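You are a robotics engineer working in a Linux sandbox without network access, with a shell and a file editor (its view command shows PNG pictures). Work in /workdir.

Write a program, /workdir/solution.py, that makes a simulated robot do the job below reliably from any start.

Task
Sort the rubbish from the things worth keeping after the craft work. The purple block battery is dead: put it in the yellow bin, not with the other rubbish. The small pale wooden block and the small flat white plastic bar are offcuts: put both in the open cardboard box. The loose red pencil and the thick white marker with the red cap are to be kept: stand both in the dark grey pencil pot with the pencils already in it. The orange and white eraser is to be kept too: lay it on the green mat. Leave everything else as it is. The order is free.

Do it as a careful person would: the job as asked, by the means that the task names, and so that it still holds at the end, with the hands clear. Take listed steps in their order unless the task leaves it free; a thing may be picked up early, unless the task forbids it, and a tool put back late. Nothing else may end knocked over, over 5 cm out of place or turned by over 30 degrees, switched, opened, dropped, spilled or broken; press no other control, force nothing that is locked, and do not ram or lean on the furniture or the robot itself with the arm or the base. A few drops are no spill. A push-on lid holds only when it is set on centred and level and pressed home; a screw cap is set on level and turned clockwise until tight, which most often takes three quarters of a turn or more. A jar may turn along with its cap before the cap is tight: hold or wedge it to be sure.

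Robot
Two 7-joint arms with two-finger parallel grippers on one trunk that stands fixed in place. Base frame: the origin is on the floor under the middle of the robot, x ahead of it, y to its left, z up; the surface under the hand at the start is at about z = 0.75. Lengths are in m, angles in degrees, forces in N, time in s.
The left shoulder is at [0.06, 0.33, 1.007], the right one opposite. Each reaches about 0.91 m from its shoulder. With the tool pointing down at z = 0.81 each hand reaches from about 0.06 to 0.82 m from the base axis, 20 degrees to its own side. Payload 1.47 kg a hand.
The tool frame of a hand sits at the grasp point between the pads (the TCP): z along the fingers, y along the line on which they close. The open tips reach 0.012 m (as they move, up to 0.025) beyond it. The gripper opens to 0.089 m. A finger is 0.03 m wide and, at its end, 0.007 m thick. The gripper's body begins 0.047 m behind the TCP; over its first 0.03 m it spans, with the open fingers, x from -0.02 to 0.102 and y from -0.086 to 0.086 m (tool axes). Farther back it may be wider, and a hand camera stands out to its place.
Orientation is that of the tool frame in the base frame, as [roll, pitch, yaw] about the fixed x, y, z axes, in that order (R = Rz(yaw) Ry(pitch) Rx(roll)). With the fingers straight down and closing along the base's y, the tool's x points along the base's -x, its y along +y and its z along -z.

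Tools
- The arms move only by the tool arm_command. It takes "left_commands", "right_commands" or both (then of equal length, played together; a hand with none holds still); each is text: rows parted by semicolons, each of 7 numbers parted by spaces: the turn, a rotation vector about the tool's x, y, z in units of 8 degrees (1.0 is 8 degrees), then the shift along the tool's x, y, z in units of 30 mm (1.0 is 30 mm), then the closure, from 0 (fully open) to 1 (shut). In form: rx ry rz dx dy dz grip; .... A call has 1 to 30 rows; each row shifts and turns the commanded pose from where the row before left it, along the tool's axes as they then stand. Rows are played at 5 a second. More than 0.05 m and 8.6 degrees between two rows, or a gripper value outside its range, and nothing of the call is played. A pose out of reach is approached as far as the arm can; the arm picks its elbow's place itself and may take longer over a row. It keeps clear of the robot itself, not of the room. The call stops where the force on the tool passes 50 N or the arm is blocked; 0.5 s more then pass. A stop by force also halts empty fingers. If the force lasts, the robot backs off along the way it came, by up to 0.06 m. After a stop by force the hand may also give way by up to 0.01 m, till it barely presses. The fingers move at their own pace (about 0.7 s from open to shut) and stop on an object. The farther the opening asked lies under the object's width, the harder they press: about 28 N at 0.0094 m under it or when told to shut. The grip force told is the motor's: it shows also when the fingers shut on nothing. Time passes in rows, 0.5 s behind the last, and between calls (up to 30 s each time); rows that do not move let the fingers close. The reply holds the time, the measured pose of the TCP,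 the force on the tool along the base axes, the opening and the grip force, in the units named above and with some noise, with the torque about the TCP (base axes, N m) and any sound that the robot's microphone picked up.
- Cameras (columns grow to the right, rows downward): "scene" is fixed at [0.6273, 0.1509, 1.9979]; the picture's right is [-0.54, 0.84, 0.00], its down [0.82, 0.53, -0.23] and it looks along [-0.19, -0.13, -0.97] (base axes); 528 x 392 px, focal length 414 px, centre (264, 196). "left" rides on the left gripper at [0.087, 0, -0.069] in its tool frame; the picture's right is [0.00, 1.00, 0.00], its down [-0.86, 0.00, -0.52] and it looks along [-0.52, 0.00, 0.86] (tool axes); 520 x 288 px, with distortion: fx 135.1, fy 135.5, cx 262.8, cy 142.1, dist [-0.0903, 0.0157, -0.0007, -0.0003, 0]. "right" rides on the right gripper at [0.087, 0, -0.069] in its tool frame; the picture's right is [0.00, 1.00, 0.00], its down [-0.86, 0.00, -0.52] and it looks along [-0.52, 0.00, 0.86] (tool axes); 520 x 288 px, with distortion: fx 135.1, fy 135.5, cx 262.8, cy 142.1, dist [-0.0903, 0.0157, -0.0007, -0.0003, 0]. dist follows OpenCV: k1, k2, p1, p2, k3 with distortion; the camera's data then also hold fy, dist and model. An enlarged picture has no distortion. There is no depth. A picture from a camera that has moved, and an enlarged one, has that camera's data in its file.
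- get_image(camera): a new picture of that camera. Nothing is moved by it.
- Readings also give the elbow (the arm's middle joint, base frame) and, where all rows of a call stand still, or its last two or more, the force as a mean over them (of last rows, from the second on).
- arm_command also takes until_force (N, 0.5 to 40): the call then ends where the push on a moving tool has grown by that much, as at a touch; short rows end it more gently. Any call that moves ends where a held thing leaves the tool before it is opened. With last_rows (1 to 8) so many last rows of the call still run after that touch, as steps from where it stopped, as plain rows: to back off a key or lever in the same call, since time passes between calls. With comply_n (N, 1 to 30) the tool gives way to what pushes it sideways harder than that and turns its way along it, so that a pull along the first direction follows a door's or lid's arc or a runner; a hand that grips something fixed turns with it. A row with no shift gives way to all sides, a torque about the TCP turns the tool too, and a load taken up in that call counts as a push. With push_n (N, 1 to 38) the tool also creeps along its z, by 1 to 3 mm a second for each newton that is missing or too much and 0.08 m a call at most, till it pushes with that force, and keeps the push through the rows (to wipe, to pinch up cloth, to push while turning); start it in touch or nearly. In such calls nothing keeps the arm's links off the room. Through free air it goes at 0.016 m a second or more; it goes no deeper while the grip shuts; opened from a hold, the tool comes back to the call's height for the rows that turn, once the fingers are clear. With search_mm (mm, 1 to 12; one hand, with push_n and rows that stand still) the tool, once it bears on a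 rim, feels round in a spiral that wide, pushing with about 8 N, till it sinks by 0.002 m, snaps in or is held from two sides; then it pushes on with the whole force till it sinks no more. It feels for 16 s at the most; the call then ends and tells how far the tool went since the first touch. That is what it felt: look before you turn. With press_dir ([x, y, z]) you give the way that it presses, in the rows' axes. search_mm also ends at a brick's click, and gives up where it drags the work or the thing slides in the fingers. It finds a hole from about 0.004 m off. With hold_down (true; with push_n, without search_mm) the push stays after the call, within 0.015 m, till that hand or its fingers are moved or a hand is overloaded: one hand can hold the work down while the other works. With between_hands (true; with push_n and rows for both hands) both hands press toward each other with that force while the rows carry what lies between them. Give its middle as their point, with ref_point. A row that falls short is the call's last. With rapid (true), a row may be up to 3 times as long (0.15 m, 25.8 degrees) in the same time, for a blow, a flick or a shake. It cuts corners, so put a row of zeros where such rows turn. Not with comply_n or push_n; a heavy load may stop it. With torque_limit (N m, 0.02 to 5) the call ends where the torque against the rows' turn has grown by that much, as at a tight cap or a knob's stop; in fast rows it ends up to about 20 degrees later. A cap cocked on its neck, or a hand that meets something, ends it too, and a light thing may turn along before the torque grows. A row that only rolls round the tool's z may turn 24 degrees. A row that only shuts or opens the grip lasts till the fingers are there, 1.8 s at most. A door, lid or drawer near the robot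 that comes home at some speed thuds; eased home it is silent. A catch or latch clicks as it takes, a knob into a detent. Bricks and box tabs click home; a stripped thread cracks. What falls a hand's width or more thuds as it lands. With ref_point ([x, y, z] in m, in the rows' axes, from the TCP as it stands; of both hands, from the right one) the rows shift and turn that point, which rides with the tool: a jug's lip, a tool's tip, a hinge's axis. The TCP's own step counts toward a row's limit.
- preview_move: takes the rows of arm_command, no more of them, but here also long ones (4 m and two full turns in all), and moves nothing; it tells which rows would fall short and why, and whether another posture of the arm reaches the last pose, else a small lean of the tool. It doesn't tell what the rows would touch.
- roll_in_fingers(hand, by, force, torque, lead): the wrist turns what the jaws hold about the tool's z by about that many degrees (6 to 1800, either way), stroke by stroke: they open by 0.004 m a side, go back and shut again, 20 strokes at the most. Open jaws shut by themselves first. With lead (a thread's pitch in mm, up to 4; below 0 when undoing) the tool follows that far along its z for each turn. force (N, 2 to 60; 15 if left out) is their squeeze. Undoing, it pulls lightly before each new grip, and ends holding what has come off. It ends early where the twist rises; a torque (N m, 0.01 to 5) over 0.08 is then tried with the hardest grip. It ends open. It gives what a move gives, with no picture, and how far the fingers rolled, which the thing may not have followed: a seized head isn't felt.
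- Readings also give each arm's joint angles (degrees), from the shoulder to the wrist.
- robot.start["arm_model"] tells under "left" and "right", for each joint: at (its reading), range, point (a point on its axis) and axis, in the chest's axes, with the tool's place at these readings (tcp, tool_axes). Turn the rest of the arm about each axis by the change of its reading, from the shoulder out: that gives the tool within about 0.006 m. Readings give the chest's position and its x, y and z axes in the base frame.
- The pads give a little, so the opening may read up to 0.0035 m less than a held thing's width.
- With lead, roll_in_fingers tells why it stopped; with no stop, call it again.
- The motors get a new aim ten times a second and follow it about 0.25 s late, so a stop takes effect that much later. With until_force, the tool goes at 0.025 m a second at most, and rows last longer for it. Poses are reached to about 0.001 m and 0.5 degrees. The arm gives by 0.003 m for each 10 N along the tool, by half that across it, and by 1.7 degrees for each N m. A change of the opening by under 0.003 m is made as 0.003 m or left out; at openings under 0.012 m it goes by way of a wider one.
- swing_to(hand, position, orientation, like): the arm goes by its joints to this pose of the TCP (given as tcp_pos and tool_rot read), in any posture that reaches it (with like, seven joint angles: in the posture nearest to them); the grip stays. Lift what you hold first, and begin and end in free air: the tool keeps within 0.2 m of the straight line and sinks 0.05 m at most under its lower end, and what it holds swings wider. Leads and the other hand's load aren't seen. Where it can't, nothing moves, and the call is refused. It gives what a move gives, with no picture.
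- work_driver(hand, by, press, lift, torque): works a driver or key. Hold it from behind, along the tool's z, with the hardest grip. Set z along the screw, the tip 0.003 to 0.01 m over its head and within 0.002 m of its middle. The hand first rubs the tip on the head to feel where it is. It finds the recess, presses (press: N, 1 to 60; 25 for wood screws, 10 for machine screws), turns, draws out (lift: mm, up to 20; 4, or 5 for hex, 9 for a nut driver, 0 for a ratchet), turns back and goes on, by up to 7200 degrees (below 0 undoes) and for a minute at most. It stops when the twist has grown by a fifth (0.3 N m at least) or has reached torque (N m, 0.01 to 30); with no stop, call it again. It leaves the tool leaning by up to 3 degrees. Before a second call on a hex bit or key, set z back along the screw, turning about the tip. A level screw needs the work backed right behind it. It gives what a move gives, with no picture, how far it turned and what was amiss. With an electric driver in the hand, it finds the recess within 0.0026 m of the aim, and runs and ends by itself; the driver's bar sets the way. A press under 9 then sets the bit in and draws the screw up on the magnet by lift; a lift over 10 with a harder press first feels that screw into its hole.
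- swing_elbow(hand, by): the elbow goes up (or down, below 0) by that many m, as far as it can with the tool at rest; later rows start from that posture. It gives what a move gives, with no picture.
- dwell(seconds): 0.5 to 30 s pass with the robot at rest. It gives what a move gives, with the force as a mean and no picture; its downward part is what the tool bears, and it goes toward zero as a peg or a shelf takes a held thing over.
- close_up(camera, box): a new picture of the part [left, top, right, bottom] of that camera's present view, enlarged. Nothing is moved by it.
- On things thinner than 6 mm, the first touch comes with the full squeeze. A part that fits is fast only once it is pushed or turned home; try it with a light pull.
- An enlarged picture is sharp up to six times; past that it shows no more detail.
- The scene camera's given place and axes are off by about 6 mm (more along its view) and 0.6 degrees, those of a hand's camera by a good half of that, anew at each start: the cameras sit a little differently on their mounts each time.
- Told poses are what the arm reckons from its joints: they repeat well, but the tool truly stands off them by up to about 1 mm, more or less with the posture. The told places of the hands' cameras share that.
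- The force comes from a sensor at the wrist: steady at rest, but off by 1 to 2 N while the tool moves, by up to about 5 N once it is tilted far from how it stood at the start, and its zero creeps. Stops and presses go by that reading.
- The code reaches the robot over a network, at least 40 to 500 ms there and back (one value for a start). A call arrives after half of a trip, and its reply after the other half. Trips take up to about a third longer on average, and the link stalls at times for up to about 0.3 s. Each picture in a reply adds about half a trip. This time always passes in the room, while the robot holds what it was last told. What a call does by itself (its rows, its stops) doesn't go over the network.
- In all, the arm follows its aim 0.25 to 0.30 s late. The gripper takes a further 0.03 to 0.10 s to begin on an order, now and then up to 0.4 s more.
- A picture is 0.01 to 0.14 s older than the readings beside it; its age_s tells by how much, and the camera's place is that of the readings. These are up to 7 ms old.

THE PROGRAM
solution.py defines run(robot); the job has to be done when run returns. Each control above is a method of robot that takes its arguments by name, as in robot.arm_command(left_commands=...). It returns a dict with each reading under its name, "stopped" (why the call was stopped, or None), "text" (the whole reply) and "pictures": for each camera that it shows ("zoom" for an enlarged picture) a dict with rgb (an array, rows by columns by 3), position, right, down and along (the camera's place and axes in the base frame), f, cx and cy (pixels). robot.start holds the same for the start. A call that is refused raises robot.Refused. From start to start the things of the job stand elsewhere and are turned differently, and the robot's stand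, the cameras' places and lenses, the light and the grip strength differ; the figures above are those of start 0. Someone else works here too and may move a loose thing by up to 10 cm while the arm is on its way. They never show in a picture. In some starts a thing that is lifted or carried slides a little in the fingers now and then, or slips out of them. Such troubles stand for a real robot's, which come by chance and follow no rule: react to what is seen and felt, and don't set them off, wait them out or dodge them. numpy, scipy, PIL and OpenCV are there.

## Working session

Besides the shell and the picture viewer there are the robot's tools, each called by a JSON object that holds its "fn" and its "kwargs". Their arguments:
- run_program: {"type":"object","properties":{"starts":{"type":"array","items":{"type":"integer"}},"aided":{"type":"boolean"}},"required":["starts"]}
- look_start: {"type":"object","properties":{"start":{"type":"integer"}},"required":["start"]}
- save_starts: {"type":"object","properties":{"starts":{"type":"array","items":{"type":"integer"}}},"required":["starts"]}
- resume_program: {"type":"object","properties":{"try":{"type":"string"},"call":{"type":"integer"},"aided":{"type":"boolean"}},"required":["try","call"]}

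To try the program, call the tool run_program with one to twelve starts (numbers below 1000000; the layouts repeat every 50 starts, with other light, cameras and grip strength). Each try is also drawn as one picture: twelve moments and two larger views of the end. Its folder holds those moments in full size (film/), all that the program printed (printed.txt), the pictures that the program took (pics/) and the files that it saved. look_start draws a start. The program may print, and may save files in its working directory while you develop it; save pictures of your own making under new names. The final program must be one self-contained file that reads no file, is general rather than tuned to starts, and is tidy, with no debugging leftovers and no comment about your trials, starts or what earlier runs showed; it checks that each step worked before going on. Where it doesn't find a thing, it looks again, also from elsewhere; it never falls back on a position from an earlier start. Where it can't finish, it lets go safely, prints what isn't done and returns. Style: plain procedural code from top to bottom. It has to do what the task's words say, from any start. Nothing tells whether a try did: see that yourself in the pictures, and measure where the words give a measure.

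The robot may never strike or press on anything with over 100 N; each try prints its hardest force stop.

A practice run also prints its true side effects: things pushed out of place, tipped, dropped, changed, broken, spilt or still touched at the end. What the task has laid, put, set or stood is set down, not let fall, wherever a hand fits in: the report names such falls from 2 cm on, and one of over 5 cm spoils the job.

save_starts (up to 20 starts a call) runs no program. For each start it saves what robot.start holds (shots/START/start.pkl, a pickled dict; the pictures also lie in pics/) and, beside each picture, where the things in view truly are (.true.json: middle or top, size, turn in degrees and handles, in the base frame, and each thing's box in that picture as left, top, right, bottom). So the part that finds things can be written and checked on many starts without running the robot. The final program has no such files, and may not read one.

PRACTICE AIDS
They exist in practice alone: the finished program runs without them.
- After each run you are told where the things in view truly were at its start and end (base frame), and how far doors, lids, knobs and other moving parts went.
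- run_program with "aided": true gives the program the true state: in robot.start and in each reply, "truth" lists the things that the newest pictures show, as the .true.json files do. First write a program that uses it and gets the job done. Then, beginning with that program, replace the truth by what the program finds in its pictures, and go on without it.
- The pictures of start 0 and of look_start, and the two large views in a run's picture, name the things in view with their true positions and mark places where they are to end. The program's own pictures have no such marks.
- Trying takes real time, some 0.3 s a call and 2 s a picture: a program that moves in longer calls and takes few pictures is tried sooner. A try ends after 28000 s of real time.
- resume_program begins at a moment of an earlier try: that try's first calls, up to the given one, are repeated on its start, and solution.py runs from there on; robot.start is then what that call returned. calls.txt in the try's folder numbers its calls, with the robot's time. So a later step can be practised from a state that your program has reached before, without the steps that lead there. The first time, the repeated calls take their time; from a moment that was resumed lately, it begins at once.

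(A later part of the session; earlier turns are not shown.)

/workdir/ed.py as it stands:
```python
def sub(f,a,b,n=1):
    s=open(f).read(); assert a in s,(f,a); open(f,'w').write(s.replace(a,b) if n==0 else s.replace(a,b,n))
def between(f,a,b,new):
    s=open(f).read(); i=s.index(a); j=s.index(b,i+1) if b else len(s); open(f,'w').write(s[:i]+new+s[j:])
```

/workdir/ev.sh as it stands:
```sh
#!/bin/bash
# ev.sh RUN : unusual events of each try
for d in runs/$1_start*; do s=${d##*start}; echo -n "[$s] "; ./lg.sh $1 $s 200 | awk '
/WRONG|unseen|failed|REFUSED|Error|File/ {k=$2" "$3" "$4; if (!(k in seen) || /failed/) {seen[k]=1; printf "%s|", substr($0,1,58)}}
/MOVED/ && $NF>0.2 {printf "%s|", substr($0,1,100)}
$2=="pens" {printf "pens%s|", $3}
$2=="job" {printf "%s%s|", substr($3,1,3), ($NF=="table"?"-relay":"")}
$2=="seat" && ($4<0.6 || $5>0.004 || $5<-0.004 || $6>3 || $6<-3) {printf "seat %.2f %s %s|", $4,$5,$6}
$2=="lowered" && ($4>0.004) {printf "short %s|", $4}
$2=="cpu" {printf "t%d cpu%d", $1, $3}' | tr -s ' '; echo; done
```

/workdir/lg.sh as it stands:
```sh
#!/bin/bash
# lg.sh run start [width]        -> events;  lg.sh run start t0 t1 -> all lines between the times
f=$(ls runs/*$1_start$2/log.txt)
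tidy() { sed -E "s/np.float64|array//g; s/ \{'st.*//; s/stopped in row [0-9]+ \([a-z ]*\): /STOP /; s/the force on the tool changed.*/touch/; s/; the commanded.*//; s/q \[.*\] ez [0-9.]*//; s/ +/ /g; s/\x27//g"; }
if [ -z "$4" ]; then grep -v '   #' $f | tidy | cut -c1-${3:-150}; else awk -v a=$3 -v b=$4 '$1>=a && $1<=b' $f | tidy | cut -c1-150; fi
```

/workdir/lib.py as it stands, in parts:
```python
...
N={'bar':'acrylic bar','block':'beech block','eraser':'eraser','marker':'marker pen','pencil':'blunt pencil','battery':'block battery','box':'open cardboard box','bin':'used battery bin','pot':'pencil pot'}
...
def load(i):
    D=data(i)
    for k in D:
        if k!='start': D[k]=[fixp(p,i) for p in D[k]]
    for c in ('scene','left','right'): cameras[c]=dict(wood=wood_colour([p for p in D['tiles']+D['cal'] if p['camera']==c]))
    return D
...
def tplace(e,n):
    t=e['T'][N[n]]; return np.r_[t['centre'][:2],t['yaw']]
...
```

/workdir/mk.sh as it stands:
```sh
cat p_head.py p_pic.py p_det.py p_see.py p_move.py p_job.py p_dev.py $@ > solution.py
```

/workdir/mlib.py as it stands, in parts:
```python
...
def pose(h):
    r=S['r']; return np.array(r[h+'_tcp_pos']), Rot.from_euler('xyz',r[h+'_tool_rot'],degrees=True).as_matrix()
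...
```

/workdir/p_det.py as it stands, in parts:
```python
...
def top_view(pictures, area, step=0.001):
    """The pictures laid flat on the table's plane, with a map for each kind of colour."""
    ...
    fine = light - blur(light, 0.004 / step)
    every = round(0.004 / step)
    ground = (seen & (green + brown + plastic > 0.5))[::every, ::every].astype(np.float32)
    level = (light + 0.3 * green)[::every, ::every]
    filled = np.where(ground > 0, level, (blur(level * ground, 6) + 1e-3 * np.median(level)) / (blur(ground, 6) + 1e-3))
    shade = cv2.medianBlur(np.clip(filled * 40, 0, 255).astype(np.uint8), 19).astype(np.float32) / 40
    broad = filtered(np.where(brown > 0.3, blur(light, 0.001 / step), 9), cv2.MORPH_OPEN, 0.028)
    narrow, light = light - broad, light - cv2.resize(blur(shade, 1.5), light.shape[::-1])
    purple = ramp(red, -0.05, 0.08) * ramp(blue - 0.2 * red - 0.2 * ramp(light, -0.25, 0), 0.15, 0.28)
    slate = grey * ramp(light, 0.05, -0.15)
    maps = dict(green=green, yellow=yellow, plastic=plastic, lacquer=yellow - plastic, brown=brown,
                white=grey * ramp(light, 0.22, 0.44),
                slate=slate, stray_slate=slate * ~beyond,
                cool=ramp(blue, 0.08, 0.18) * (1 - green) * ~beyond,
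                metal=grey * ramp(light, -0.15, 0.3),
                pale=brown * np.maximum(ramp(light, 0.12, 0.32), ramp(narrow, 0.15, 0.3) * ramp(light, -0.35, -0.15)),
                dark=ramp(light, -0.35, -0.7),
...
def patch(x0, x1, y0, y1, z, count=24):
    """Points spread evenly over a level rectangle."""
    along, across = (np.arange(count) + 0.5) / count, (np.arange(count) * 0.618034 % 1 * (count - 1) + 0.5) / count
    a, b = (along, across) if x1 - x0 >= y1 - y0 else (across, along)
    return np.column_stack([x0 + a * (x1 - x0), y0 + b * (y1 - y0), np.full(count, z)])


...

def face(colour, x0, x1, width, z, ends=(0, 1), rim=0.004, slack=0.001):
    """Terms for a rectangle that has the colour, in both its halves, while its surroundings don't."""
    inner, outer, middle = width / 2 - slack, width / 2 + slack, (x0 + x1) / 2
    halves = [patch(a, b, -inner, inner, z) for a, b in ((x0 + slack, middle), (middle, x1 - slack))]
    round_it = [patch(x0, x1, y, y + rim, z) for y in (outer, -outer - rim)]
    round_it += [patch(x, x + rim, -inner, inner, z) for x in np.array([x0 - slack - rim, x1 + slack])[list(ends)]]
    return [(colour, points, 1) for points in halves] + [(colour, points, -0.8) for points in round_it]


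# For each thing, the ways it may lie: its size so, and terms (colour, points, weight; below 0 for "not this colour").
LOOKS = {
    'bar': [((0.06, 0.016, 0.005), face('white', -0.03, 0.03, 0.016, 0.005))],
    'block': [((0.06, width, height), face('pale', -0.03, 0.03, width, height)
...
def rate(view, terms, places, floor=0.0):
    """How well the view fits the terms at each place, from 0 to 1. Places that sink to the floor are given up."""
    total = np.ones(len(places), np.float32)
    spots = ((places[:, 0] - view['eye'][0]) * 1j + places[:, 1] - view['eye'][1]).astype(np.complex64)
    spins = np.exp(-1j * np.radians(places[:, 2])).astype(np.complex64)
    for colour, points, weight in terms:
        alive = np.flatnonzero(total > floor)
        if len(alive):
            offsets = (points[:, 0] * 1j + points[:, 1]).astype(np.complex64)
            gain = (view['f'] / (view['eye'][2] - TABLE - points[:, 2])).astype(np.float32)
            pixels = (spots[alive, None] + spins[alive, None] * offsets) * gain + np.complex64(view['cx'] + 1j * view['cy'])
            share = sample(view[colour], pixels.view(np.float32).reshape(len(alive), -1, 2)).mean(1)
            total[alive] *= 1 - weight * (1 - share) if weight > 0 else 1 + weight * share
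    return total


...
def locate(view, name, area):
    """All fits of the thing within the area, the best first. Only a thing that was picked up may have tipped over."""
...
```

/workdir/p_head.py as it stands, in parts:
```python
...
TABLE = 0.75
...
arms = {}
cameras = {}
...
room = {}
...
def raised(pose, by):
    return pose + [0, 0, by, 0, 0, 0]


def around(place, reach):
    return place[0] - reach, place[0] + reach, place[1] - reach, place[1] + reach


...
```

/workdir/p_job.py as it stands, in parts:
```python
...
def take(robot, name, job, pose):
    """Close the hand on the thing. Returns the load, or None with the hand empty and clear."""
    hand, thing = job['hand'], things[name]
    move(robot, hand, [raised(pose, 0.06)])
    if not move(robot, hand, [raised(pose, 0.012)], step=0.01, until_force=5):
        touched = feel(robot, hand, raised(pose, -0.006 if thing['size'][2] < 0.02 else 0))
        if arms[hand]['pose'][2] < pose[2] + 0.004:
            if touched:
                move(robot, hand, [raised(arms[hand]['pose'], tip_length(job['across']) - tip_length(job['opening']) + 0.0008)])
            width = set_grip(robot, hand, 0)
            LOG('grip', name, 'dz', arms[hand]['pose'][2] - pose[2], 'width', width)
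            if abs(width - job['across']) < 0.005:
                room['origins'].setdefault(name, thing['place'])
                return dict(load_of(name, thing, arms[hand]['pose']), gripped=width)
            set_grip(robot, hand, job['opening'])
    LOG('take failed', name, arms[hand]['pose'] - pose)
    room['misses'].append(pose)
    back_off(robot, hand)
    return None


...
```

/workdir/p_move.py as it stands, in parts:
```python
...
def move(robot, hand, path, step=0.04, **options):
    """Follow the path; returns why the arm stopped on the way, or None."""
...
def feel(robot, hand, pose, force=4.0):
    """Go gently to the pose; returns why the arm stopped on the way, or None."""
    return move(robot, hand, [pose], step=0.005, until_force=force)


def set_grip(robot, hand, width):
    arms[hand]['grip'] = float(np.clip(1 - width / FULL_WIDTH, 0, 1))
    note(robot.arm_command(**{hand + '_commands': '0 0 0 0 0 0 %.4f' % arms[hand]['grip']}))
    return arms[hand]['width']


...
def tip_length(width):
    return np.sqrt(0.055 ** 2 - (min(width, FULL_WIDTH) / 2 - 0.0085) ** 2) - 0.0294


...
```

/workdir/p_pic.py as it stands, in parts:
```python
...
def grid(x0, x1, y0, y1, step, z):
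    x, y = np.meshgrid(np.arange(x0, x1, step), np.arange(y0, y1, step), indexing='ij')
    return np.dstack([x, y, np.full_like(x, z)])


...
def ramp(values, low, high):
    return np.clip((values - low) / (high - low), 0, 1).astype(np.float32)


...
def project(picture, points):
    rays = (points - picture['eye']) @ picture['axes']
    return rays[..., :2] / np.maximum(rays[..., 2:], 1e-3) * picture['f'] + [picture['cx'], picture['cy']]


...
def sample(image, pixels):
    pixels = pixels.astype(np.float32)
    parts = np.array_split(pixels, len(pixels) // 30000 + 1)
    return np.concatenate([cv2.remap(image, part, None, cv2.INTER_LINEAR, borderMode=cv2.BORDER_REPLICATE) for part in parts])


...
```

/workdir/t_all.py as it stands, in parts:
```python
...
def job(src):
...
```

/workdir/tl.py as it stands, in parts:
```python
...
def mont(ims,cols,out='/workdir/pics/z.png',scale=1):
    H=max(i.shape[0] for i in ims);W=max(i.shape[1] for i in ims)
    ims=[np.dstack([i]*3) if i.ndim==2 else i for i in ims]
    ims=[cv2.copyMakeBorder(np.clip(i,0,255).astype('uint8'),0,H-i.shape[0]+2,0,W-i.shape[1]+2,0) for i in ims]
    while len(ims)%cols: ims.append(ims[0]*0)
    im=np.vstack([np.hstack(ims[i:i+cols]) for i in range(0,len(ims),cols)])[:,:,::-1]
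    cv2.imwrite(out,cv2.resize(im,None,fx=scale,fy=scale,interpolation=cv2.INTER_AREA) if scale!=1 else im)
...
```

{"fn": "run_program", "kwargs": {"starts": [22,24,17], "aided": true}}

```text
start 22: the program ran to its end; ended at 1677 s after 878 calls; force stops 0; side effects: acrylic bar was dropped, not set down; acrylic bar was let fall 9 cm into its place; picture: runs/017_start22/film.png
truly, at the start (base frame, m): block battery middle [0.271, -0.046, 0.774], turned -13.0 degrees; used battery bin middle [0.349, -0.348, 0.812], turned -89.0 degrees; beech block middle [0.433, -0.003, 0.754], turned 36.0 degrees; open cardboard box middle [0.375, 0.356, 0.82], turned -106.0 degrees; acrylic bar middle [0.65, 0.2, 0.755], turned -90.0 degrees; eraser middle [0.495, -0.123, 0.756], turned 85.0 degrees; craft mat middle [0.816, 0.0, 0.751], turned -90.0 degrees; blunt pencil middle [0.321, 0.133, 0.753], turned -88.0 degrees; pencil pot middle [0.53, 0.05, 0.797], turned -90.0 degrees; marker pen middle [0.379, -0.144, 0.759], turned -79.0 degrees; pencil middle [0.518, 0.067, 0.831], turned 153.0 degrees; pencil middle [0.526, 0.032, 0.828], turned -76.0 degrees; pencil middle [0.517, 0.047, 0.82], turned -132.0 degrees; pencil middle [0.535, 0.065, 0.825], turned 107.0 degrees; pencil middle [0.545, 0.038, 0.83], turned -13.0 degrees; pencil middle [0.55, 0.052, 0.83], turned 38.0 degrees
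truly, at the end (base frame, m): block battery middle [0.32, -0.35, 0.767], turned 92.0 degrees; used battery bin middle [0.349, -0.348, 0.813], turned -89.0 degrees; beech block middle [0.415, 0.349, 0.76], turned -31.0 degrees; open cardboard box middle [0.376, 0.356, 0.82], turned -106.0 degrees; acrylic bar middle [0.557, 0.257, 0.758], turned -97.0 degrees; eraser middle [0.65, 0.241, 0.759], turned -180.0 degrees; craft mat middle [0.816, 0.0, 0.751], turned -90.0 degrees; blunt pencil middle [0.503, 0.043, 0.823], turned 162.0 degrees; pencil pot middle [0.53, 0.05, 0.797], turned -90.0 degrees; marker pen middle [0.548, 0.064, 0.822], turned 102.0 degrees
truly, parts that move: shavings drawer slides from 0 (shut) to 48 (open) mm: -0 at the start, -0 to -0 on the way, -0 at the end; glue gun trigger slides from 0 (shut) to 10 (open) mm: -0 at the start, -0 to -0 on the way, -0 at the end; tester button slides from 0 (shut) to 2 (open) mm: -0 at the start, -0 to -0 on the way, -0 at the end
Not done: the bar is not in the box.

start 24: the program ran to its end; ended at 1582 s after 885 calls; force stops 0; side effects: blunt pencil on the floor; old battery was dropped, not set down; beech block was dropped, not set down; block battery was let fall 10 cm into its place; beech block was let fall 20 cm into its place; picture: runs/017_start24/film.png
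truly, at the start (base frame, m): block battery middle [0.362, -0.374, 0.774], turned -89.0 degrees; used battery bin middle [0.321, -0.589, 0.812], turned -176.0 degrees; beech block middle [0.358, -0.068, 0.754], turned -92.0 degrees; open cardboard box middle [0.398, 0.382, 0.82], turned -176.0 degrees; acrylic bar middle [0.65, 0.2, 0.755], turned -90.0 degrees; eraser middle [0.387, 0.013, 0.756], turned -88.0 degrees; craft mat middle [0.816, 0.0, 0.751], turned -90.0 degrees; blunt pencil middle [0.301, -0.01, 0.753], turned 115.0 degrees; pencil pot middle [0.53, 0.05, 0.797], turned -90.0 degrees; marker pen middle [0.493, -0.202, 0.759], turned -136.0 degrees; pencil middle [0.518, 0.067, 0.831], turned 153.0 degrees; pencil middle [0.526, 0.032, 0.828], turned -76.0 degrees; pencil middle [0.517, 0.047, 0.82], turned -132.0 degrees; pencil middle [0.535, 0.065, 0.825], turned 107.0 degrees; pencil middle [0.545, 0.038, 0.83], turned -13.0 degrees; pencil middle [0.55, 0.052, 0.83], turned 38.0 degrees
truly, at the end (base frame, m): block battery middle [0.333, -0.383, 0.763], turned -66.0 degrees; used battery bin middle [0.321, -0.589, 0.812], turned -176.0 degrees; beech block middle [0.464, 0.317, 0.765], turned -55.0 degrees; open cardboard box middle [0.398, 0.382, 0.82], turned -176.0 degrees; acrylic bar middle [0.403, 0.348, 0.758], turned 93.0 degrees; eraser middle [0.659, 0.23, 0.759], turned 0.0 degrees; craft mat middle [0.816, 0.0, 0.751], turned -90.0 degrees; blunt pencil middle [0.151, 0.09, 0.003], turned -42.0 degrees; pencil pot middle [0.532, 0.048, 0.797], turned -90.0 degrees; marker pen middle [0.537, 0.031, 0.821], turned -170.0 degrees
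truly, parts that move: shavings drawer slides from 0 (shut) to 48 (open) mm: -0 at the start, -0 to -0 on the way, -0 at the end; glue gun trigger slides from 0 (shut) to 10 (open) mm: -0 at the start, -0 to -0 on the way, -0 at the end; tester button slides from 0 (shut) to 2 (open) mm: -0 at the start, -0 to -0 on the way, -0 at the end; spare switch button slides from 0 (shut) to 2 (open) mm: -0 at the start, -0 to -0 on the way, -0 at the end
Not done: the battery is not in the bin.
Not done: the pencil is not in the pot.

start 17: the program ran to its end; ended at 542 s after 294 calls; force stops 0; side effects: old battery was dropped, not set down; block battery was let fall 17 cm into its place; picture: runs/017_start17/film.png
truly, at the start (base frame, m): block battery middle [0.284, -0.152, 0.774], turned 86.0 degrees; used battery bin middle [0.346, -0.393, 0.812], turned -20.0 degrees; beech block middle [0.422, -0.027, 0.754], turned 142.0 degrees; open cardboard box middle [0.406, 0.399, 0.82], turned -89.0 degrees; acrylic bar middle [0.65, 0.25, 0.755], turned -90.0 degrees; eraser middle [0.372, -0.146, 0.756], turned -63.0 degrees; craft mat middle [0.816, 0.05, 0.751], turned -90.0 degrees; blunt pencil middle [0.299, 0.017, 0.753], turned 73.0 degrees; pencil pot middle [0.53, 0.1, 0.797], turned -90.0 degrees; marker pen middle [0.523, -0.138, 0.759], turned 110.0 degrees; pencil middle [0.518, 0.117, 0.831], turned 153.0 degrees; pencil middle [0.526, 0.082, 0.828], turned -76.0 degrees; pencil middle [0.517, 0.097, 0.82], turned -132.0 degrees; pencil middle [0.545, 0.088, 0.83], turned -13.0 degrees; pencil middle [0.535, 0.115, 0.825], turned 107.0 degrees; pencil middle [0.55, 0.102, 0.83], turned 38.0 degrees
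truly, at the end (base frame, m): block battery middle [0.376, -0.406, 0.763], turned 45.0 degrees; used battery bin middle [0.347, -0.393, 0.812], turned -20.0 degrees; beech block middle [0.388, 0.402, 0.765], turned -179.0 degrees; open cardboard box middle [0.406, 0.399, 0.82], turned -89.0 degrees; acrylic bar middle [0.377, 0.4, 0.758], turned 1.0 degrees; eraser middle [0.651, 0.28, 0.759], turned 0.0 degrees; craft mat middle [0.816, 0.05, 0.751], turned -90.0 degrees; blunt pencil middle [0.508, 0.116, 0.823], turned -134.0 degrees; pencil pot middle [0.532, 0.104, 0.797], turned -94.0 degrees; marker pen middle [0.547, 0.118, 0.821], turned -56.0 degrees
truly, parts that move: shavings drawer slides from 0 (shut) to 48 (open) mm: -0 at the start, -0 to -0 on the way, -0 at the end; glue gun trigger slides from 0 (shut) to 10 (open) mm: -0 at the start, -0 to -0 on the way, -0 at the end; tester button slides from 0 (shut) to 2 (open) mm: -0 at the start, -0 to -0 on the way, -0 at the end; spare switch button slides from 0 (shut) to 2 (open) mm: -0 at the start, -0 to -0 on the way, -0 at the end
```

```bash
cd /workdir && ./ev.sh 017
```

```text
[17] pens6|bat| 133.2 TESTDROP failed battery True| 134.5 MOVED block battery [0.372, -0.401, 0.947] 90.0 -> [0.376, -0.406, 0.763] 45.0 90 hand 0.22| 135.9 deliver failed battery 0.0| 145.9 WRONG battery scene 0.53 [ 0.5 -0.2 -88.4]| 162.7 WRONG battery hand 0.60 [ 1.3 -0.8 -89.8]|bar|blo|era|mar-relay| 369.7 take failed marker [ 0.0011 0.0008 -0.0003 0.0739 -|mar|pens7|pen|pens7| 533.3 unseen pencil scene| 533.3 unseen bar scene| 533.3 unseen marker scene|t533 cpu115
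[22] pens6|bat| 138.3 TESTDROP failed battery False| 141.3 deliver failed battery 0.0| 154.7 unseen battery scene| 170.9 unseen battery hand|bar| 314.9 TESTDROP failed bar False| 317.7 deliver failed bar 0.0|bar| 362.2 take failed bar [ 0.0006 0.0005 0.0016 0.2209 0.1 -|bar| 404.3 take failed bar [ 0.0017 0.0002 -0.0007 -0.2529 0.3|bar| 445.8 take failed bar [ 0.0005 -0.0001 0.0011 -0.392 0. -| 457.5 unseen bar scene| 472.3 unseen bar hand|blo| 606.5 TESTDROP failed block True| 607.9 MOVED beech block [0.343, 0.364, 0.966] -176.0 -> [0.342, 0.363, 0.76] -179.0 0 hand 0.23| 609.5 deliver failed block 0.0|blo|era| 711.3 take failed eraser [ 0.0003 0.0011 -0.0003 -0.4121 |era| 753.4 TESTDROP failed eraser False| 756.2 deliver failed eraser 0.0|era|mar-relay| 844.1 WRONG marker hand 0.68 [ 1.6 -2.7 -0.1]|mar| 918.4 TESTDROP failed marker False| 921.1 deliver failed marker 0.0|pens6|mar-relay| 969.3 unseen marker hand|mar-relay|mar|mar|pens7|pen|1194.2 TESTDROP failed pencil False|1195.5 MOVED blunt pencil [0.361, 0.119, 0.912] -82.0 -> [0.371, 0.01, 0.753] -81.0 60 hand 0.21|1196.9 deliver failed pencil 0.0|pens7|pen|1283.6 WRONG pot hand 0.17 [ 0.9 -3.3 0. ]|pens6|1334.5 unseen pencil scene|1334.5 WRONG battery scene 0.35 [27.1 11.3 81.3]|1334.5 unseen marker scene|bat|1386.7 WRONG battery hand 0.62 [-1.7 -0.4 56.2]|bat|t1674 cpu370
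[24] pens6|bat| 123.7 TESTDROP failed battery False| 126.5 deliver failed battery 0.0| 136.3 unseen battery scene| 148.6 unseen battery hand|bar| 268.9 TESTDROP failed bar False| 271.9 deliver failed bar 0.0|bar|short 0.0045|blo| 380.3 TESTDROP failed block True| 381.7 MOVED beech block [0.39, 0.411, 0.96] -67.0 -> [0.464, 0.317, 0.765] -55.0 90 hand 0.24| 383.2 deliver failed block 0.0| 393.1 unseen block scene| 407.6 WRONG block hand 0.85 [ 2.2 -2.6 -1.2]|era| 452.5 TESTDROP failed eraser False| 455.5 deliver failed eraser 0.0|era|mar| 551.4 TESTDROP failed marker False| 552.7 MOVED marker pen [0.506, -0.138, 0.925] -118.0 -> [0.468, -0.208, 0.759] -118.0 0 hand 0.21| 554.1 deliver failed marker 0.0|pens6|mar| 623.9 deliver failed marker 0.0|pens6|mar| 692.0 deliver failed marker 0.0|pens6|mar-relay| 747.7 WRONG marker hand 0.75 [-1.4 -3.5 0.3]|mar|pens7|pen| 912.9 TESTDROP failed pencil False| 914.2 MOVED blunt pencil [0.408, 0.101, 0.966] -163.0 -> [0.203, 0.033, 0.748] 178.0 120 hand 0.32| 915.6 deliver failed pencil 0.0|pens6|pen| 955.6 REFUSED it found no way there; nothing moved| 972.7 MOVED blunt pencil [0.198, 0.033, 0.748] 178.0 -> [0.196, 0.033, 0.748] 178.0 120 hand 0.26|pen| 990.8 take failed pencil [ 0.0238 -0.0111 0.2223 1.8523 -|pen|pen|1049.6 take failed pencil [ 0.028 0.0026 0.2207 3.8235 -1.|1054.5 MOVED blunt pencil [0.191, 0.033, 0.748] 178.0 -> [0.144, 0.085, 0.036] -44.0 63 hand 1.04|1056.7 MOVED blunt pencil [0.144, 0.085, 0.036] -44.0 -> [0.151, 0.09, 0.003] -42.0 180 hand 1.16|1061.7 unseen pencil scene|1073.5 unseen pencil hand|1158.8 unseen bar scene|1158.8 unseen marker scene|t1579 cpu319
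```

```bash
cd /workdir && grep -h -E 'grip |take failed|truth|MOVED|TESTDROP|deliver f' runs/017_start17/log.txt | awk '$1>340 && $1<420' | cut -c1-130; echo; grep -h -E 'grip |take failed|truth|MOVED|TESTDROP|deliver f' runs/017_start22/log.txt | awk '($1>130 && $1<460) || ($1>700&&$1<760)' | sed 's/ \+/ /g' | cut -c1-130; echo; grep -h -E 'grip |take failed|truth|MOVED|TESTDROP|deliver f' runs/017_start24/log.txt | awk '($1>120 && $1<130) || ($1>590&&$1<700)' | sed 's/ \+/ /g'| cut -c1-130
```

```text
 363.8 MOVED marker pen [0.523, -0.138, 0.759] 110.0 -> [0.424, -0.123, 0.76] 119.0 108 hand 0.10
 368.4 grip marker dz -0.0003 width 0.0
 369.7 take failed marker [ 0.0011  0.0008 -0.0003  0.0739 -0.2     0.3   ]
 416.7 grip marker dz 0.0002 width 0.0177

 135.5 grip battery dz -0.0 width 0.0269
 138.3 # truth block battery [0.271, -0.045, 0.774] -10.0 -> [0.276, -0.042, 0.869] -10.0 31 hand 0.03
 138.3 TESTDROP failed battery False
 139.7 MOVED block battery [0.276, -0.042, 0.869] -10.0 -> [0.314, -0.021, 0.763] 156.0 90 hand 0.14
 141.3 deliver failed battery 0.0
 311.8 grip bar dz -0.0006 width 0.0161
 314.9 # truth acrylic bar [0.65, 0.2, 0.755] -90.0 -> [0.579, 0.254, 0.848] -72.0 0 hand 0.02
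 314.9 TESTDROP failed bar False
 316.3 MOVED acrylic bar [0.579, 0.254, 0.848] -72.0 -> [0.57, 0.256, 0.752] -96.0 0 hand 0.12
 317.7 deliver failed bar 0.0
 361.0 grip bar dz 0.0024 width 0.0
 362.2 # truth acrylic bar [0.571, 0.256, 0.752] -96.0 -> [0.579, 0.255, 0.752] -97.0 0 hand 0.03
 362.2 take failed bar [ 0.0006 0.0005 0.0016 0.2209 0.1 -0.1 ]
 402.9 grip bar dz -0.0004 width 0.0
 404.3 # truth acrylic bar [0.58, 0.255, 0.752] -97.0 -> [0.57, 0.256, 0.752] -97.0 0 hand 0.03
 404.3 take failed bar [ 0.0017 0.0002 -0.0007 -0.2529 0.3 -0.1 ]
 444.6 grip bar dz 0.0024 width 0.0
 445.8 # truth acrylic bar [0.571, 0.256, 0.752] -97.0 -> [0.557, 0.257, 0.758] -97.0 90 hand 0.03
 445.8 take failed bar [ 0.0005 -0.0001 0.0011 -0.392 0. -0.4 ]
 705.4 MOVED eraser [0.495, -0.123, 0.756] 85.0 -> [0.56, -0.081, 0.756] 82.0 0 hand 0.08
 709.9 grip eraser dz -0.0002 width 0.0
 711.3 take failed eraser [ 0.0003 0.0011 -0.0003 -0.4121 0.2 -0.3 ]
 750.5 grip eraser dz -0.0009 width 0.022
 753.4 # truth eraser [0.559, -0.081, 0.756] 82.0 -> [0.652, -0.023, 0.811] 109.0 0 hand 0.02
 753.4 TESTDROP failed eraser False
 754.8 # truth eraser [0.652, -0.023, 0.811] 109.0 -> [0.652, -0.023, 0.759] 108.0 0 hand 0.07
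 756.2 deliver failed eraser 0.0

 120.9 grip battery dz 0.0001 width 0.0263
 123.7 # truth block battery [0.362, -0.374, 0.774] -92.0 -> [0.382, -0.359, 0.869] -91.0 30 hand 0.03
 123.7 TESTDROP failed battery False
 125.1 MOVED block battery [0.382, -0.359, 0.869] -91.0 -> [0.333, -0.383, 0.763] -66.0 90 hand 0.14
 126.5 deliver failed battery 0.0
 621.7 grip marker dz -0.0006 width 0.0204
 623.9 MOVED marker pen [0.469, -0.209, 0.759] -117.0 -> [0.472, -0.214, 0.76] -118.0 36 hand 0.09
 623.9 deliver failed marker 0.0
 687.8 grip marker dz -0.0003 width 0.0176
 692.0 MOVED marker pen [0.472, -0.214, 0.76] -118.0 -> [0.487, -0.216, 0.76] -95.0 126 hand 0.18
 692.0 deliver failed marker 0.0
```

```bash
cd /workdir && cat > t_x.py <<'E'
from lib import *
out=[]
for run,n,ts in (('017_start22','battery',(154,1386)),('017_start24','battery',(136,)),('017_start22','bar',(328,457)),('017_start24','pencil',(926,))):
  es=[e for e in pickle.load(open(f'runs/{run}/pics.pkl','rb')) if e['pic'] and e['kind'] in('survey','look')]
  for t in ts:
    e=min(es,key=lambda e:abs(e['t']-t)); cameras.update(e['cameras']); room['edge']=0.26
    p=tplace(e,n); V=top_view(e['pic'],around(p,0.1),0.0007); r=0.1 if n!='battery' else 0.05
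    g=project(V,grid(*around(p,r),r/125,0.765)); out+=[sample(V['rgb'],g)]+([sample(V['cool'],g)*255,sample(V['purple'],g)*255] if n=='battery' else [])
    room['origins']={n:p}
    print(run,e['t'],e['T'][N[n]]['centre'],p[2],[(round(f['rating'],2),f['place'],f['size']) for f in locate(V,n,around(p,0.05))[:2]])
mont(out,6,scale=0.85)
E
python t_x.py
```

```text
017_start22 154.7 [0.314, -0.021, 0.763] 156.0 [(0.36, array([ 0.341, -0.01 , 56.741]), (0.026, 0.018, 0.049)), (0.36, array([ 0.341, -0.01 , 57.984]), (0.026, 0.018, 0.049))]
017_start22 1381.0 [0.314, -0.021, 0.763] 156.0 [(0.34, array([ 0.309, -0.026, 22.333]), (0.049, 0.026, 0.018)), (0.34, array([ 0.309, -0.026, 22.602]), (0.049, 0.026, 0.018))]
017_start24 136.3 [0.333, -0.383, 0.763] -66.0 [(0.2, array([  0.332,  -0.383, 192.566]), (0.049, 0.026, 0.018)), (0.2, array([ 0.333, -0.383, 19.573]), (0.049, 0.026, 0.018))]
017_start22 330.9 [0.57, 0.256, 0.752] -96.0 [(1.0, array([ 0.569,  0.256, 83.72 ]), (0.06, 0.016, 0.005)), (1.0, array([ 0.569,  0.256, 83.721]), (0.06, 0.016, 0.005))]
017_start22 457.5 [0.557, 0.257, 0.758] -97.0 [(0.22, array([ 0.552,  0.259, 73.415]), (0.06, 0.016, 0.005)), (0.2, array([ 0.552,  0.259, 85.784]), (0.06, 0.016, 0.005))]
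017_start24 928.8 [0.201, 0.033, 0.748] 178.0 [(0.67, array([  0.205,   0.031, 179.835]), (0.138, 0.008, 0.007)), (0.46, array([0.221, 0.032, 0.714]), (0.138, 0.008, 0.007))]
```

View /workdir/pics/z.png

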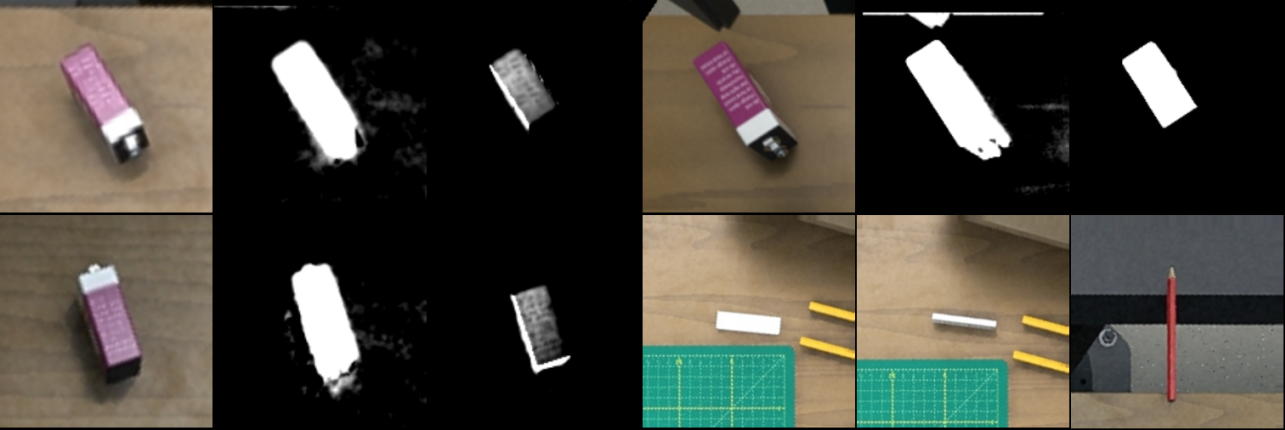

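```bash
cd /workdir && ./lg.sh 017 24 610 626 | cut -c1-140; echo; ./lg.sh 017 24 680 693 | cut -c1-140; grep -h 'grip marker' runs/01[2-7]*/log.txt | awk '{printf "%s ", $NF}'; echo; grep -h 'grip pencil' runs/01[2-7]*/log.txt | awk '{printf "%s ", $NF}'
```

```text
 610.4 #340 r [ 0.4371 -0.2666 1.0001] w 0.0288 F [-1.2, -1.7, 1.6] 
 612.3 #341 r [ 0.4375 -0.2665 0.8492] w 0.04 F [-1.1, -1.2, 2.0] 
 612.3 # spot marker hand 0.65 [ 0.47 -0.208 241.567]
 612.3 # err marker hand 0.65 [ 1.5 -0.1 -0.4]
 614.2 #343 r [ 0.4384 -0.2659 0.84 ] w 0.04 F [-1.1, -1.4, 1.8] 
 617.2 #344 r [ 0.4388 -0.2661 0.7917] w 0.04 F [-1.2, -1.5, 1.8] 
 619.0 #345 r [ 0.4389 -0.2664 0.7773] w 0.04 F [-1.0, -1.6, 2.4] STOP touch
 620.4 #346 r [ 0.4388 -0.2659 0.7792] w 0.04 F [-1.1, -1.4, 1.6] 
 621.7 #347 r [ 0.4388 -0.2659 0.7791] w 0.0204 F [-1.1, -1.3, 1.6] 
 621.7 grip marker dz -0.0006 width 0.0204
 621.7 goal marker [ 0.5457 0.0444 0.8999 -276. -45.3 0. ] worth -0.0049 drop 0.0140 clear 0.0060 spare -0.0014
 621.7 carry 33 [0.07 0.09 0.11 0.15 0.16 0.19 0.24 0.29 0.32 0.33 0.3 ]
 623.9 #348 r [ 0.4472 -0.2539 0.832 ] w 0.0 F [-1.2, -1.1, 1.4] STOP the held thing left the tool
 623.9 MOVED marker pen [0.469, -0.209, 0.759] -117.0 -> [0.472, -0.214, 0.76] -118.0 36 hand 0.09
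 623.9 deliver failed marker 0.0
 625.3 #349 r [ 0.4472 -0.2537 0.832 ] w 0.0288 F [-1.1, -1.5, 1.2] 

 680.1 #380 r [ 0.4422 -0.2699 0.8394] w 0.04 F [-1.4, -1.8, 1.7] 
 683.1 #381 r [ 0.4425 -0.2709 0.7917] w 0.04 F [-1.3, -1.7, 1.4] 
 685.0 #382 r [ 0.4425 -0.271 0.7769] w 0.04 F [-1.3, -2.0, 2.2] STOP touch
 686.4 #383 r [ 0.4426 -0.2708 0.7794] w 0.04 F [-1.1, -1.7, 1.6] 
 687.8 #384 r [ 0.4426 -0.2708 0.7794] w 0.0176 F [-1.1, -1.7, 1.5] 
 687.8 grip marker dz -0.0003 width 0.0176
 687.8 goal marker [ 0.5258 0.0449 0.9 -54. -44.9 0. ] worth -0.0051 drop 0.0140 clear 0.0074 spare -0.0029
 687.8 carry 25 [0.07 0.09 0.11 0.14 0.18 0.26 0.33 0.33 0.3 ]
 692.0 #385 r [ 0.4949 -0.1766 0.9345] w 0.0 F [-0.1, -0.9, 1.3] STOP the held thing left the tool
 692.0 MOVED marker pen [0.472, -0.214, 0.76] -118.0 -> [0.487, -0.216, 0.76] -95.0 126 hand 0.18
 692.0 deliver failed marker 0.0
0.0168 0.0196 0.0169 0.0203 0.0203 0.0168 0.0204 0.0168 0.0204 0.0168 0.0205 0.0167 0.0196 0.0176 0.0166 0.0166 0.0195 0.0168 0.0168 0.0203 0.0 0.0177 0.0164 0.0199 0.0164 0.0199 0.0199 0.0204 0.0176 0.0168 0.0179 
0.0073 0.0081 0.0081 0.0079 0.008 0.008 0.0079 0.0079 0.008 0.008 0.008 0.008 0.008 0.008 0.008 0.008 0.008 0.0081 
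```

```bash
cd /workdir && python - <<'E'
from ed import *
between('p_det.py',"def face(","# For each thing",'''def face(colour, x0, x1, width, z, ends=(0, 1), rim=0.004, slack=0.001):
    """Terms for a top face that has the colour in both its halves, while beside each of its sides, at the top or the foot, there is none."""
    inner, outer, middle = width / 2 - slack, width / 2 + slack, (x0 + x1) / 2
    halves = [patch(a, b, -inner, inner, z) for a, b in ((x0 + slack, middle), (middle, x1 - slack))]
    round_it = [patch(x0, x1, y, y + rim, z) for y in (outer, -outer - rim)]
    round_it += [patch(x, x + rim, -inner, inner, z) for x in np.array([x0 - slack - rim, x1 + slack])[list(ends)]]
    return [(colour, points, 1) for points in halves] + [(colour, np.array([points, points * [1, 1, 0]]), -0.8) for points in round_it]


''')
sub('p_det.py',"""            offsets = (points[:, 0] * 1j + points[:, 1]).astype(np.complex64)
            gain = (view['f'] / (view['eye'][2] - TABLE - points[:, 2])).astype(np.float32)
""","""            x, y, z = points.reshape(-1, 3).T
            offsets, gain = (x * 1j + y).astype(np.complex64), (view['f'] / (view['eye'][2] - TABLE - z)).astype(np.float32)
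""")
sub('p_det.py',"""            share = sample(view[colour], pixels.view(np.float32).reshape(len(alive), -1, 2)).mean(1)
""","""            found = sample(view[colour], pixels.view(np.float32).reshape(len(alive), -1, 2))
            share = found.reshape(len(alive), -1, points.shape[-2]).mean(2).min(1)
""")
sub('p_det.py',"""    'bar': [((0.06, 0.016, 0.005), face('white', -0.03, 0.03, 0.016, 0.005))],""",
"""    'bar': [((0.06, width, height), face('white', -0.03, 0.03, width, height)) for width, height in ((0.016, 0.005), (0.005, 0.016))],""")
sub('p_det.py',"- 0.2 * ramp(light, -0.25, 0)","- 0.1 * ramp(light, -0.25, 0)")
sub('p_job.py',"""        touched = feel(robot, hand, raised(pose, -0.006 if thing['size'][2] < 0.02 else 0))
        if arms[hand]['pose'][2] < pose[2] + 0.004:
            if touched:
                move(robot, hand, [raised(arms[hand]['pose'], tip_length(job['across']) - tip_length(job['opening']) + 0.0008)])
            width""","""        for opening in [job['opening']] + [job['across'] + 0.004] * (thing['size'][2] < 0.008):
            if opening < job['opening']:
                set_grip(robot, hand, opening)
            touched = feel(robot, hand, raised(pose, -0.006 if thing['size'][2] < 0.02 else 0))
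            if arms[hand]['pose'][2] > pose[2] + 0.005:
                break
            if touched:
                move(robot, hand, [raised(arms[hand]['pose'], tip_length(job['across']) - tip_length(opening) + 0.0008)])
        else:
            width""")
E
sed -n '/^def take/,/^def holding/p' p_job.py | tail -28
python t_all.py battery bar eraser marker block pencil -v | cut -c1-150
```

```text
def take(robot, name, job, pose):
    """Close the hand on the thing. Returns the load, or None with the hand empty and clear."""
    hand, thing = job['hand'], things[name]
    move(robot, hand, [raised(pose, 0.06)])
    if not move(robot, hand, [raised(pose, 0.012)], step=0.01, until_force=5):
        for opening in [job['opening']] + [job['across'] + 0.004] * (thing['size'][2] < 0.008):
            if opening < job['opening']:
                set_grip(robot, hand, opening)
            touched = feel(robot, hand, raised(pose, -0.006 if thing['size'][2] < 0.02 else 0))
            if arms[hand]['pose'][2] > pose[2] + 0.005:
                break
            if touched:
                move(robot, hand, [raised(arms[hand]['pose'], tip_length(job['across']) - tip_length(opening) + 0.0008)])
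        else:
            width = set_grip(robot, hand, 0)
            LOG('grip', name, 'dz', arms[hand]['pose'][2] - pose[2], 'width', width)
            if abs(width - job['across']) < 0.005:
                room['origins'].setdefault(name, thing['place'])
                return dict(load_of(name, thing, arms[hand]['pose']), gripped=width)
            set_grip(robot, hand, job['opening'])
    LOG('take failed', name, arms[hand]['pose'] - pose)
    room['misses'].append(pose)
    back_off(robot, hand)
    return None


def holding(hand, load):
battery S  26 true [0.53 0.65 0.65 0.81 0.84 0.85] far [0.32 0.29 0.28 0.24] S d27 [  0.779   0.397 103.803] err 3.7
     S 017/24@136 0.53 near 0.25 lying coo1.00 coo1.00 coo0.94 coo0.99 coo0.92 coo0.67 pur0.92
     S 017/22@154 0.65 near 0.33 lying coo1.00 coo1.00 coo0.93 coo0.88 coo0.97 coo0.87 pur0.93
battery H  28 true [0.24 0.26 0.56 0.65 0.68 0.84] far [0.25 0.   0.   0.  ] H 017/22@1381 [ 0.283 -0.012 35.711] err 6.6
     H 017/24@227 0.24 near 0.21 lying coo0.89 coo0.94 coo0.46 coo0.92 coo0.74 coo0.98 pur0.93
     H 017/22@197 0.26 near 0.17 lying coo0.97 coo0.99 coo0.82 coo0.98 coo0.66 coo0.53 pur0.98
     H 017/22@127 0.86 near 0.75  sla1.00 met0.88 met0.97 str1.00 str1.00 lac1.00 lac1.00 gro1.00 pur1.00
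     H 017/24@227 0.24 near 0.21 lying coo0.89 coo0.94 coo0.46 coo0.92 coo0.74 coo0.98 pur0.93
battery H bin 11 true [0.11 0.22 0.24 0.27 0.27 0.29] far [0 0 0 0] H 014/6@129 None err 2.6
     H 014/6@1047 0.11 near 0.03  sla0.41 met0.96 met0.69 str1.00 str1.00 lac0.79 lac0.95 gro0.81 pur0.65
     H 014/6@129 0.22 near 0.05  sla0.69 met1.00 met1.00 str1.00 str1.00 lac0.69 lac1.00 gro0.70 pur0.65
bar S  31 true [0.98 0.98 0.98 0.99 0.99 0.99] far [0.93 0.66 0.62 0.61] S 017/24@283 [  0.752   0.455 177.949] err 6.6
     S d1 0.98 near 0.00  whi1.00 whi1.00 whi1.00 whi0.99 whi0.99 whi1.00
     S 016/16@63 0.98 near 0.00  whi1.00 whi1.00 whi1.00 whi1.00 whi0.99 whi0.99
bar H  28 true [0.94 0.99 0.99 1.   1.   1.  ] far [0 0 0 0] H d0 None err 4.8
     H d0 0.94 near 0.27  whi1.00 whi1.00 whi1.00 whi0.99 whi0.98 whi0.98
     H d10 0.99 near 0.23  whi1.00 whi1.00 whi1.00 whi0.99 whi1.00 whi1.00
bar H box 12 true [0.95 1.   1.   1.   1.   1.  ] far [0 0 0 0] H 014/6@308 None err 3.2
     H 016/18@326 0.95 near 0.24  whi1.00 whi1.00 whi0.99 whi0.99 whi0.98 whi0.98
     H 014/6@308 1.00 near 0.24  whi1.00 whi1.00 whi1.00 whi1.00 whi1.00 whi1.00
eraser S  43 true [0.86 0.87 0.93 0.93 0.94 0.94] far [0.36 0.21 0.2  0.15] S 015/5@299 [  0.275   0.547 178.562] err 7.5
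     S 017/24@468 0.86 near 0.24  whi0.94 whi1.00 whi1.00 whi1.00 whi1.00 whi1.00 ora1.00 ora1.00 ora0.98 ora0.99 ora0.94
     S 016/18@69 0.87 near 0.00  whi0.97 whi1.00 whi1.00 whi1.00 whi1.00 whi1.00 ora1.00 ora1.00 ora0.98 ora0.98 ora0.93
eraser H  43 true [0.66 0.68 0.78 0.81 0.88 0.89] far [0.1  0.09 0.09 0.04] H d14 [  0.408  -0.247 101.205] err 4.0
     H d7 0.66 near 0.00  whi0.98 whi0.98 whi1.00 whi1.00 whi0.87 whi1.00 ora0.99 ora0.80 ora1.00 ora1.00 ora1.00
     H 015/12@259 0.68 near 0.00  whi0.96 whi0.73 whi1.00 whi1.00 whi1.00 whi1.00 ora0.97 ora1.00 ora1.00 ora1.00 ora0.99
marker S  43 true [0.43 0.72 0.78 0.79 0.79 0.81] far [0.03 0.03 0.03 0.03] S d9 [  0.792   0.448 165.668] err 4.1
     S 017/22@934 0.43 near 0.11  red1.00 red0.99 red1.00 red0.89 red0.50 whi0.99 whi0.99 whi1.00 whi1.00 whi1.00 whi1.00
     S d1 0.72 near 0.00  red1.00 red1.00 red0.87 red0.86 red0.99 whi0.96 whi1.00 whi1.00 whi1.00 whi1.00 whi1.00
marker H  44 true [0.16 0.44 0.53 0.57 0.62 0.63] far [0. 0. 0. 0.] H 016/18@705 [  0.362   0.069 296.819] err 5.8
     H 017/22@969 0.16 near 0.03  red1.00 red1.00 red0.84 red0.84 red0.24 whi0.93 whi1.00 whi1.00 whi1.00 whi0.99 whi0.99
     H 017/22@990 0.44 near 0.04  red1.00 red1.00 red0.98 red0.81 red0.59 whi0.97 whi1.00 whi1.00 whi1.00 whi0.96 whi1.00
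block S  26 true [0.89 0.89 0.93 0.93 0.99 0.99] far [0.79 0.71 0.5  0.49] S 016/18@418 [ 0.698 -0.172  1.281] err 2.5
     S 017/22@66 0.89 near 0.00  pal1.00 pal0.99 pal1.00 pal0.99 pal1.00 pal0.91 lac1.00 lac1.00
     S 016/22@64 0.89 near 0.00  pal1.00 pal0.99 pal1.00 pal0.98 pal1.00 pal0.92 lac1.00 lac1.00
block H  24 true [0.74 0.94 0.95 0.97 0.97 0.98] far [0.53 0.47 0.36 0.34] H 017/22@588 [ 0.453  0.047 40.79 ] err 4.5
     H 016/22@733 0.74 near 0.42  pal1.00 pal0.73 pal1.00 pal1.00 pal1.00 pal1.00 lac1.00 lac1.00
     H 016/18@446 0.94 near 0.36  pal1.00 pal1.00 pal1.00 pal0.94 pal1.00 pal1.00 lac1.00 lac1.00
block H box 13 true [0.83 0.86 0.9  0.9  0.98 0.98] far [0.36 0.33 0.31 0.25] H 017/24@407 [ 0.497  0.314 97.992] err 3.6
     H 015/12@235 0.83 near 0.27  pal1.00 pal1.00 pal0.93 pal1.00 pal0.89 pal1.00 lac1.00 lac1.00
     H 017/22@645 0.86 near 0.00  pal1.00 pal1.00 pal0.96 pal0.99 pal1.00 pal0.90 lac1.00 lac1.00
pencil S  35 true [0.   0.52 0.53 0.59 0.71 0.72] far [0.19 0.18 0.18 0.17] S d7 [  0.36   -0.19  155.932] err 4.5
     S 017/24@1061 0.00 near 0.00  red0.00 red0.00 red1.00 red1.00 red1.00 red1.00 gro1.00 gro1.00 pea0.60 gro0.75
     S 017/22@66 0.52 near 0.30  red0.87 red0.79 red1.00 red0.90 red1.00 red0.95 gro1.00 gro1.00 pea0.98 gro0.91
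pencil H  32 true [0.43 0.51 0.53 0.54 0.56 0.56] far [0.18 0.14 0.13 0.12] H 015/13@499 [ 0.366  0.099 40.308] err 3.0
     H d0 0.43 near 0.24  red1.00 red1.00 red0.98 red0.95 red0.73 red0.71 gro0.99 gro0.95 pea1.00 gro0.93
     H 016/18@911 0.51 near 0.23  red1.00 red0.99 red0.96 red0.96 red0.86 red0.70 gro1.00 gro1.00 pea0.99 gro0.93
     H 015/5@455 0.68 near 0.69  red1.00 red1.00 red0.99 red0.98 red0.87 red0.90 gro0.94 gro0.98 pea1.00 gro0.97
```

```bash
cd /workdir && cat > t_x.py <<'E'
from lib import *
out=[]
for run,n,ts in (('017_start22','battery',(170,197,1386)),('017_start24','battery',(148,227))):
  es=[e for e in pickle.load(open(f'runs/{run}/pics.pkl','rb')) if e['pic'] and e['kind'] in('search','look')]
  for t in ts:
    e=min(es,key=lambda e:abs(e['t']-t)); cameras.update(e['cameras']); room['edge']=0.26
    p=tplace(e,n); V=top_view(e['pic'],around(p,0.1),0.0007); r=0.05
    g=project(V,grid(*around(p,r),r/100,0.765)); out+=[sample(V['rgb'],g),sample(V['cool'],g)*255,np.clip(sample(V['V'],g)*400,0,255)]
    room['origins']={n:p}
    print(run,e['t'],e['T'][N[n]]['centre'],p[2],[(round(f['rating'],2),f['place'],f['size']) for f in locate(V,n,around(p,0.05))[:1]],cameras[e['pic'][0]['camera']]['wood'])
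mont(out,6)
E
python t_x.py
```

```text
017_start22 170.9 [0.314, -0.021, 0.763] 156.0 [] (np.float32(0.1663909), np.float32(-0.3022809))
017_start22 197.3 [0.314, -0.021, 0.763] 156.0 [(0.27, array([ 0.312, -0.022, 27.405]), (0.049, 0.026, 0.018))] (np.float32(0.1663909), np.float32(-0.3022809))
017_start22 1386.7 [0.314, -0.021, 0.763] 156.0 [(0.7, array([ 0.313, -0.022, 32.506]), (0.049, 0.018, 0.026))] (np.float32(0.1663909), np.float32(-0.3022809))
017_start24 148.6 [0.333, -0.383, 0.763] -66.0 [(0.07, array([  0.332,  -0.405, 178.031]), (0.049, 0.018, 0.026))] (np.float32(0.18721151), np.float32(-0.28030205))
017_start24 227.3 [0.333, -0.383, 0.763] -66.0 [(0.24, array([ 0.34 , -0.383, 48.059]), (0.049, 0.026, 0.018))] (np.float32(0.18721151), np.float32(-0.28030205))
```

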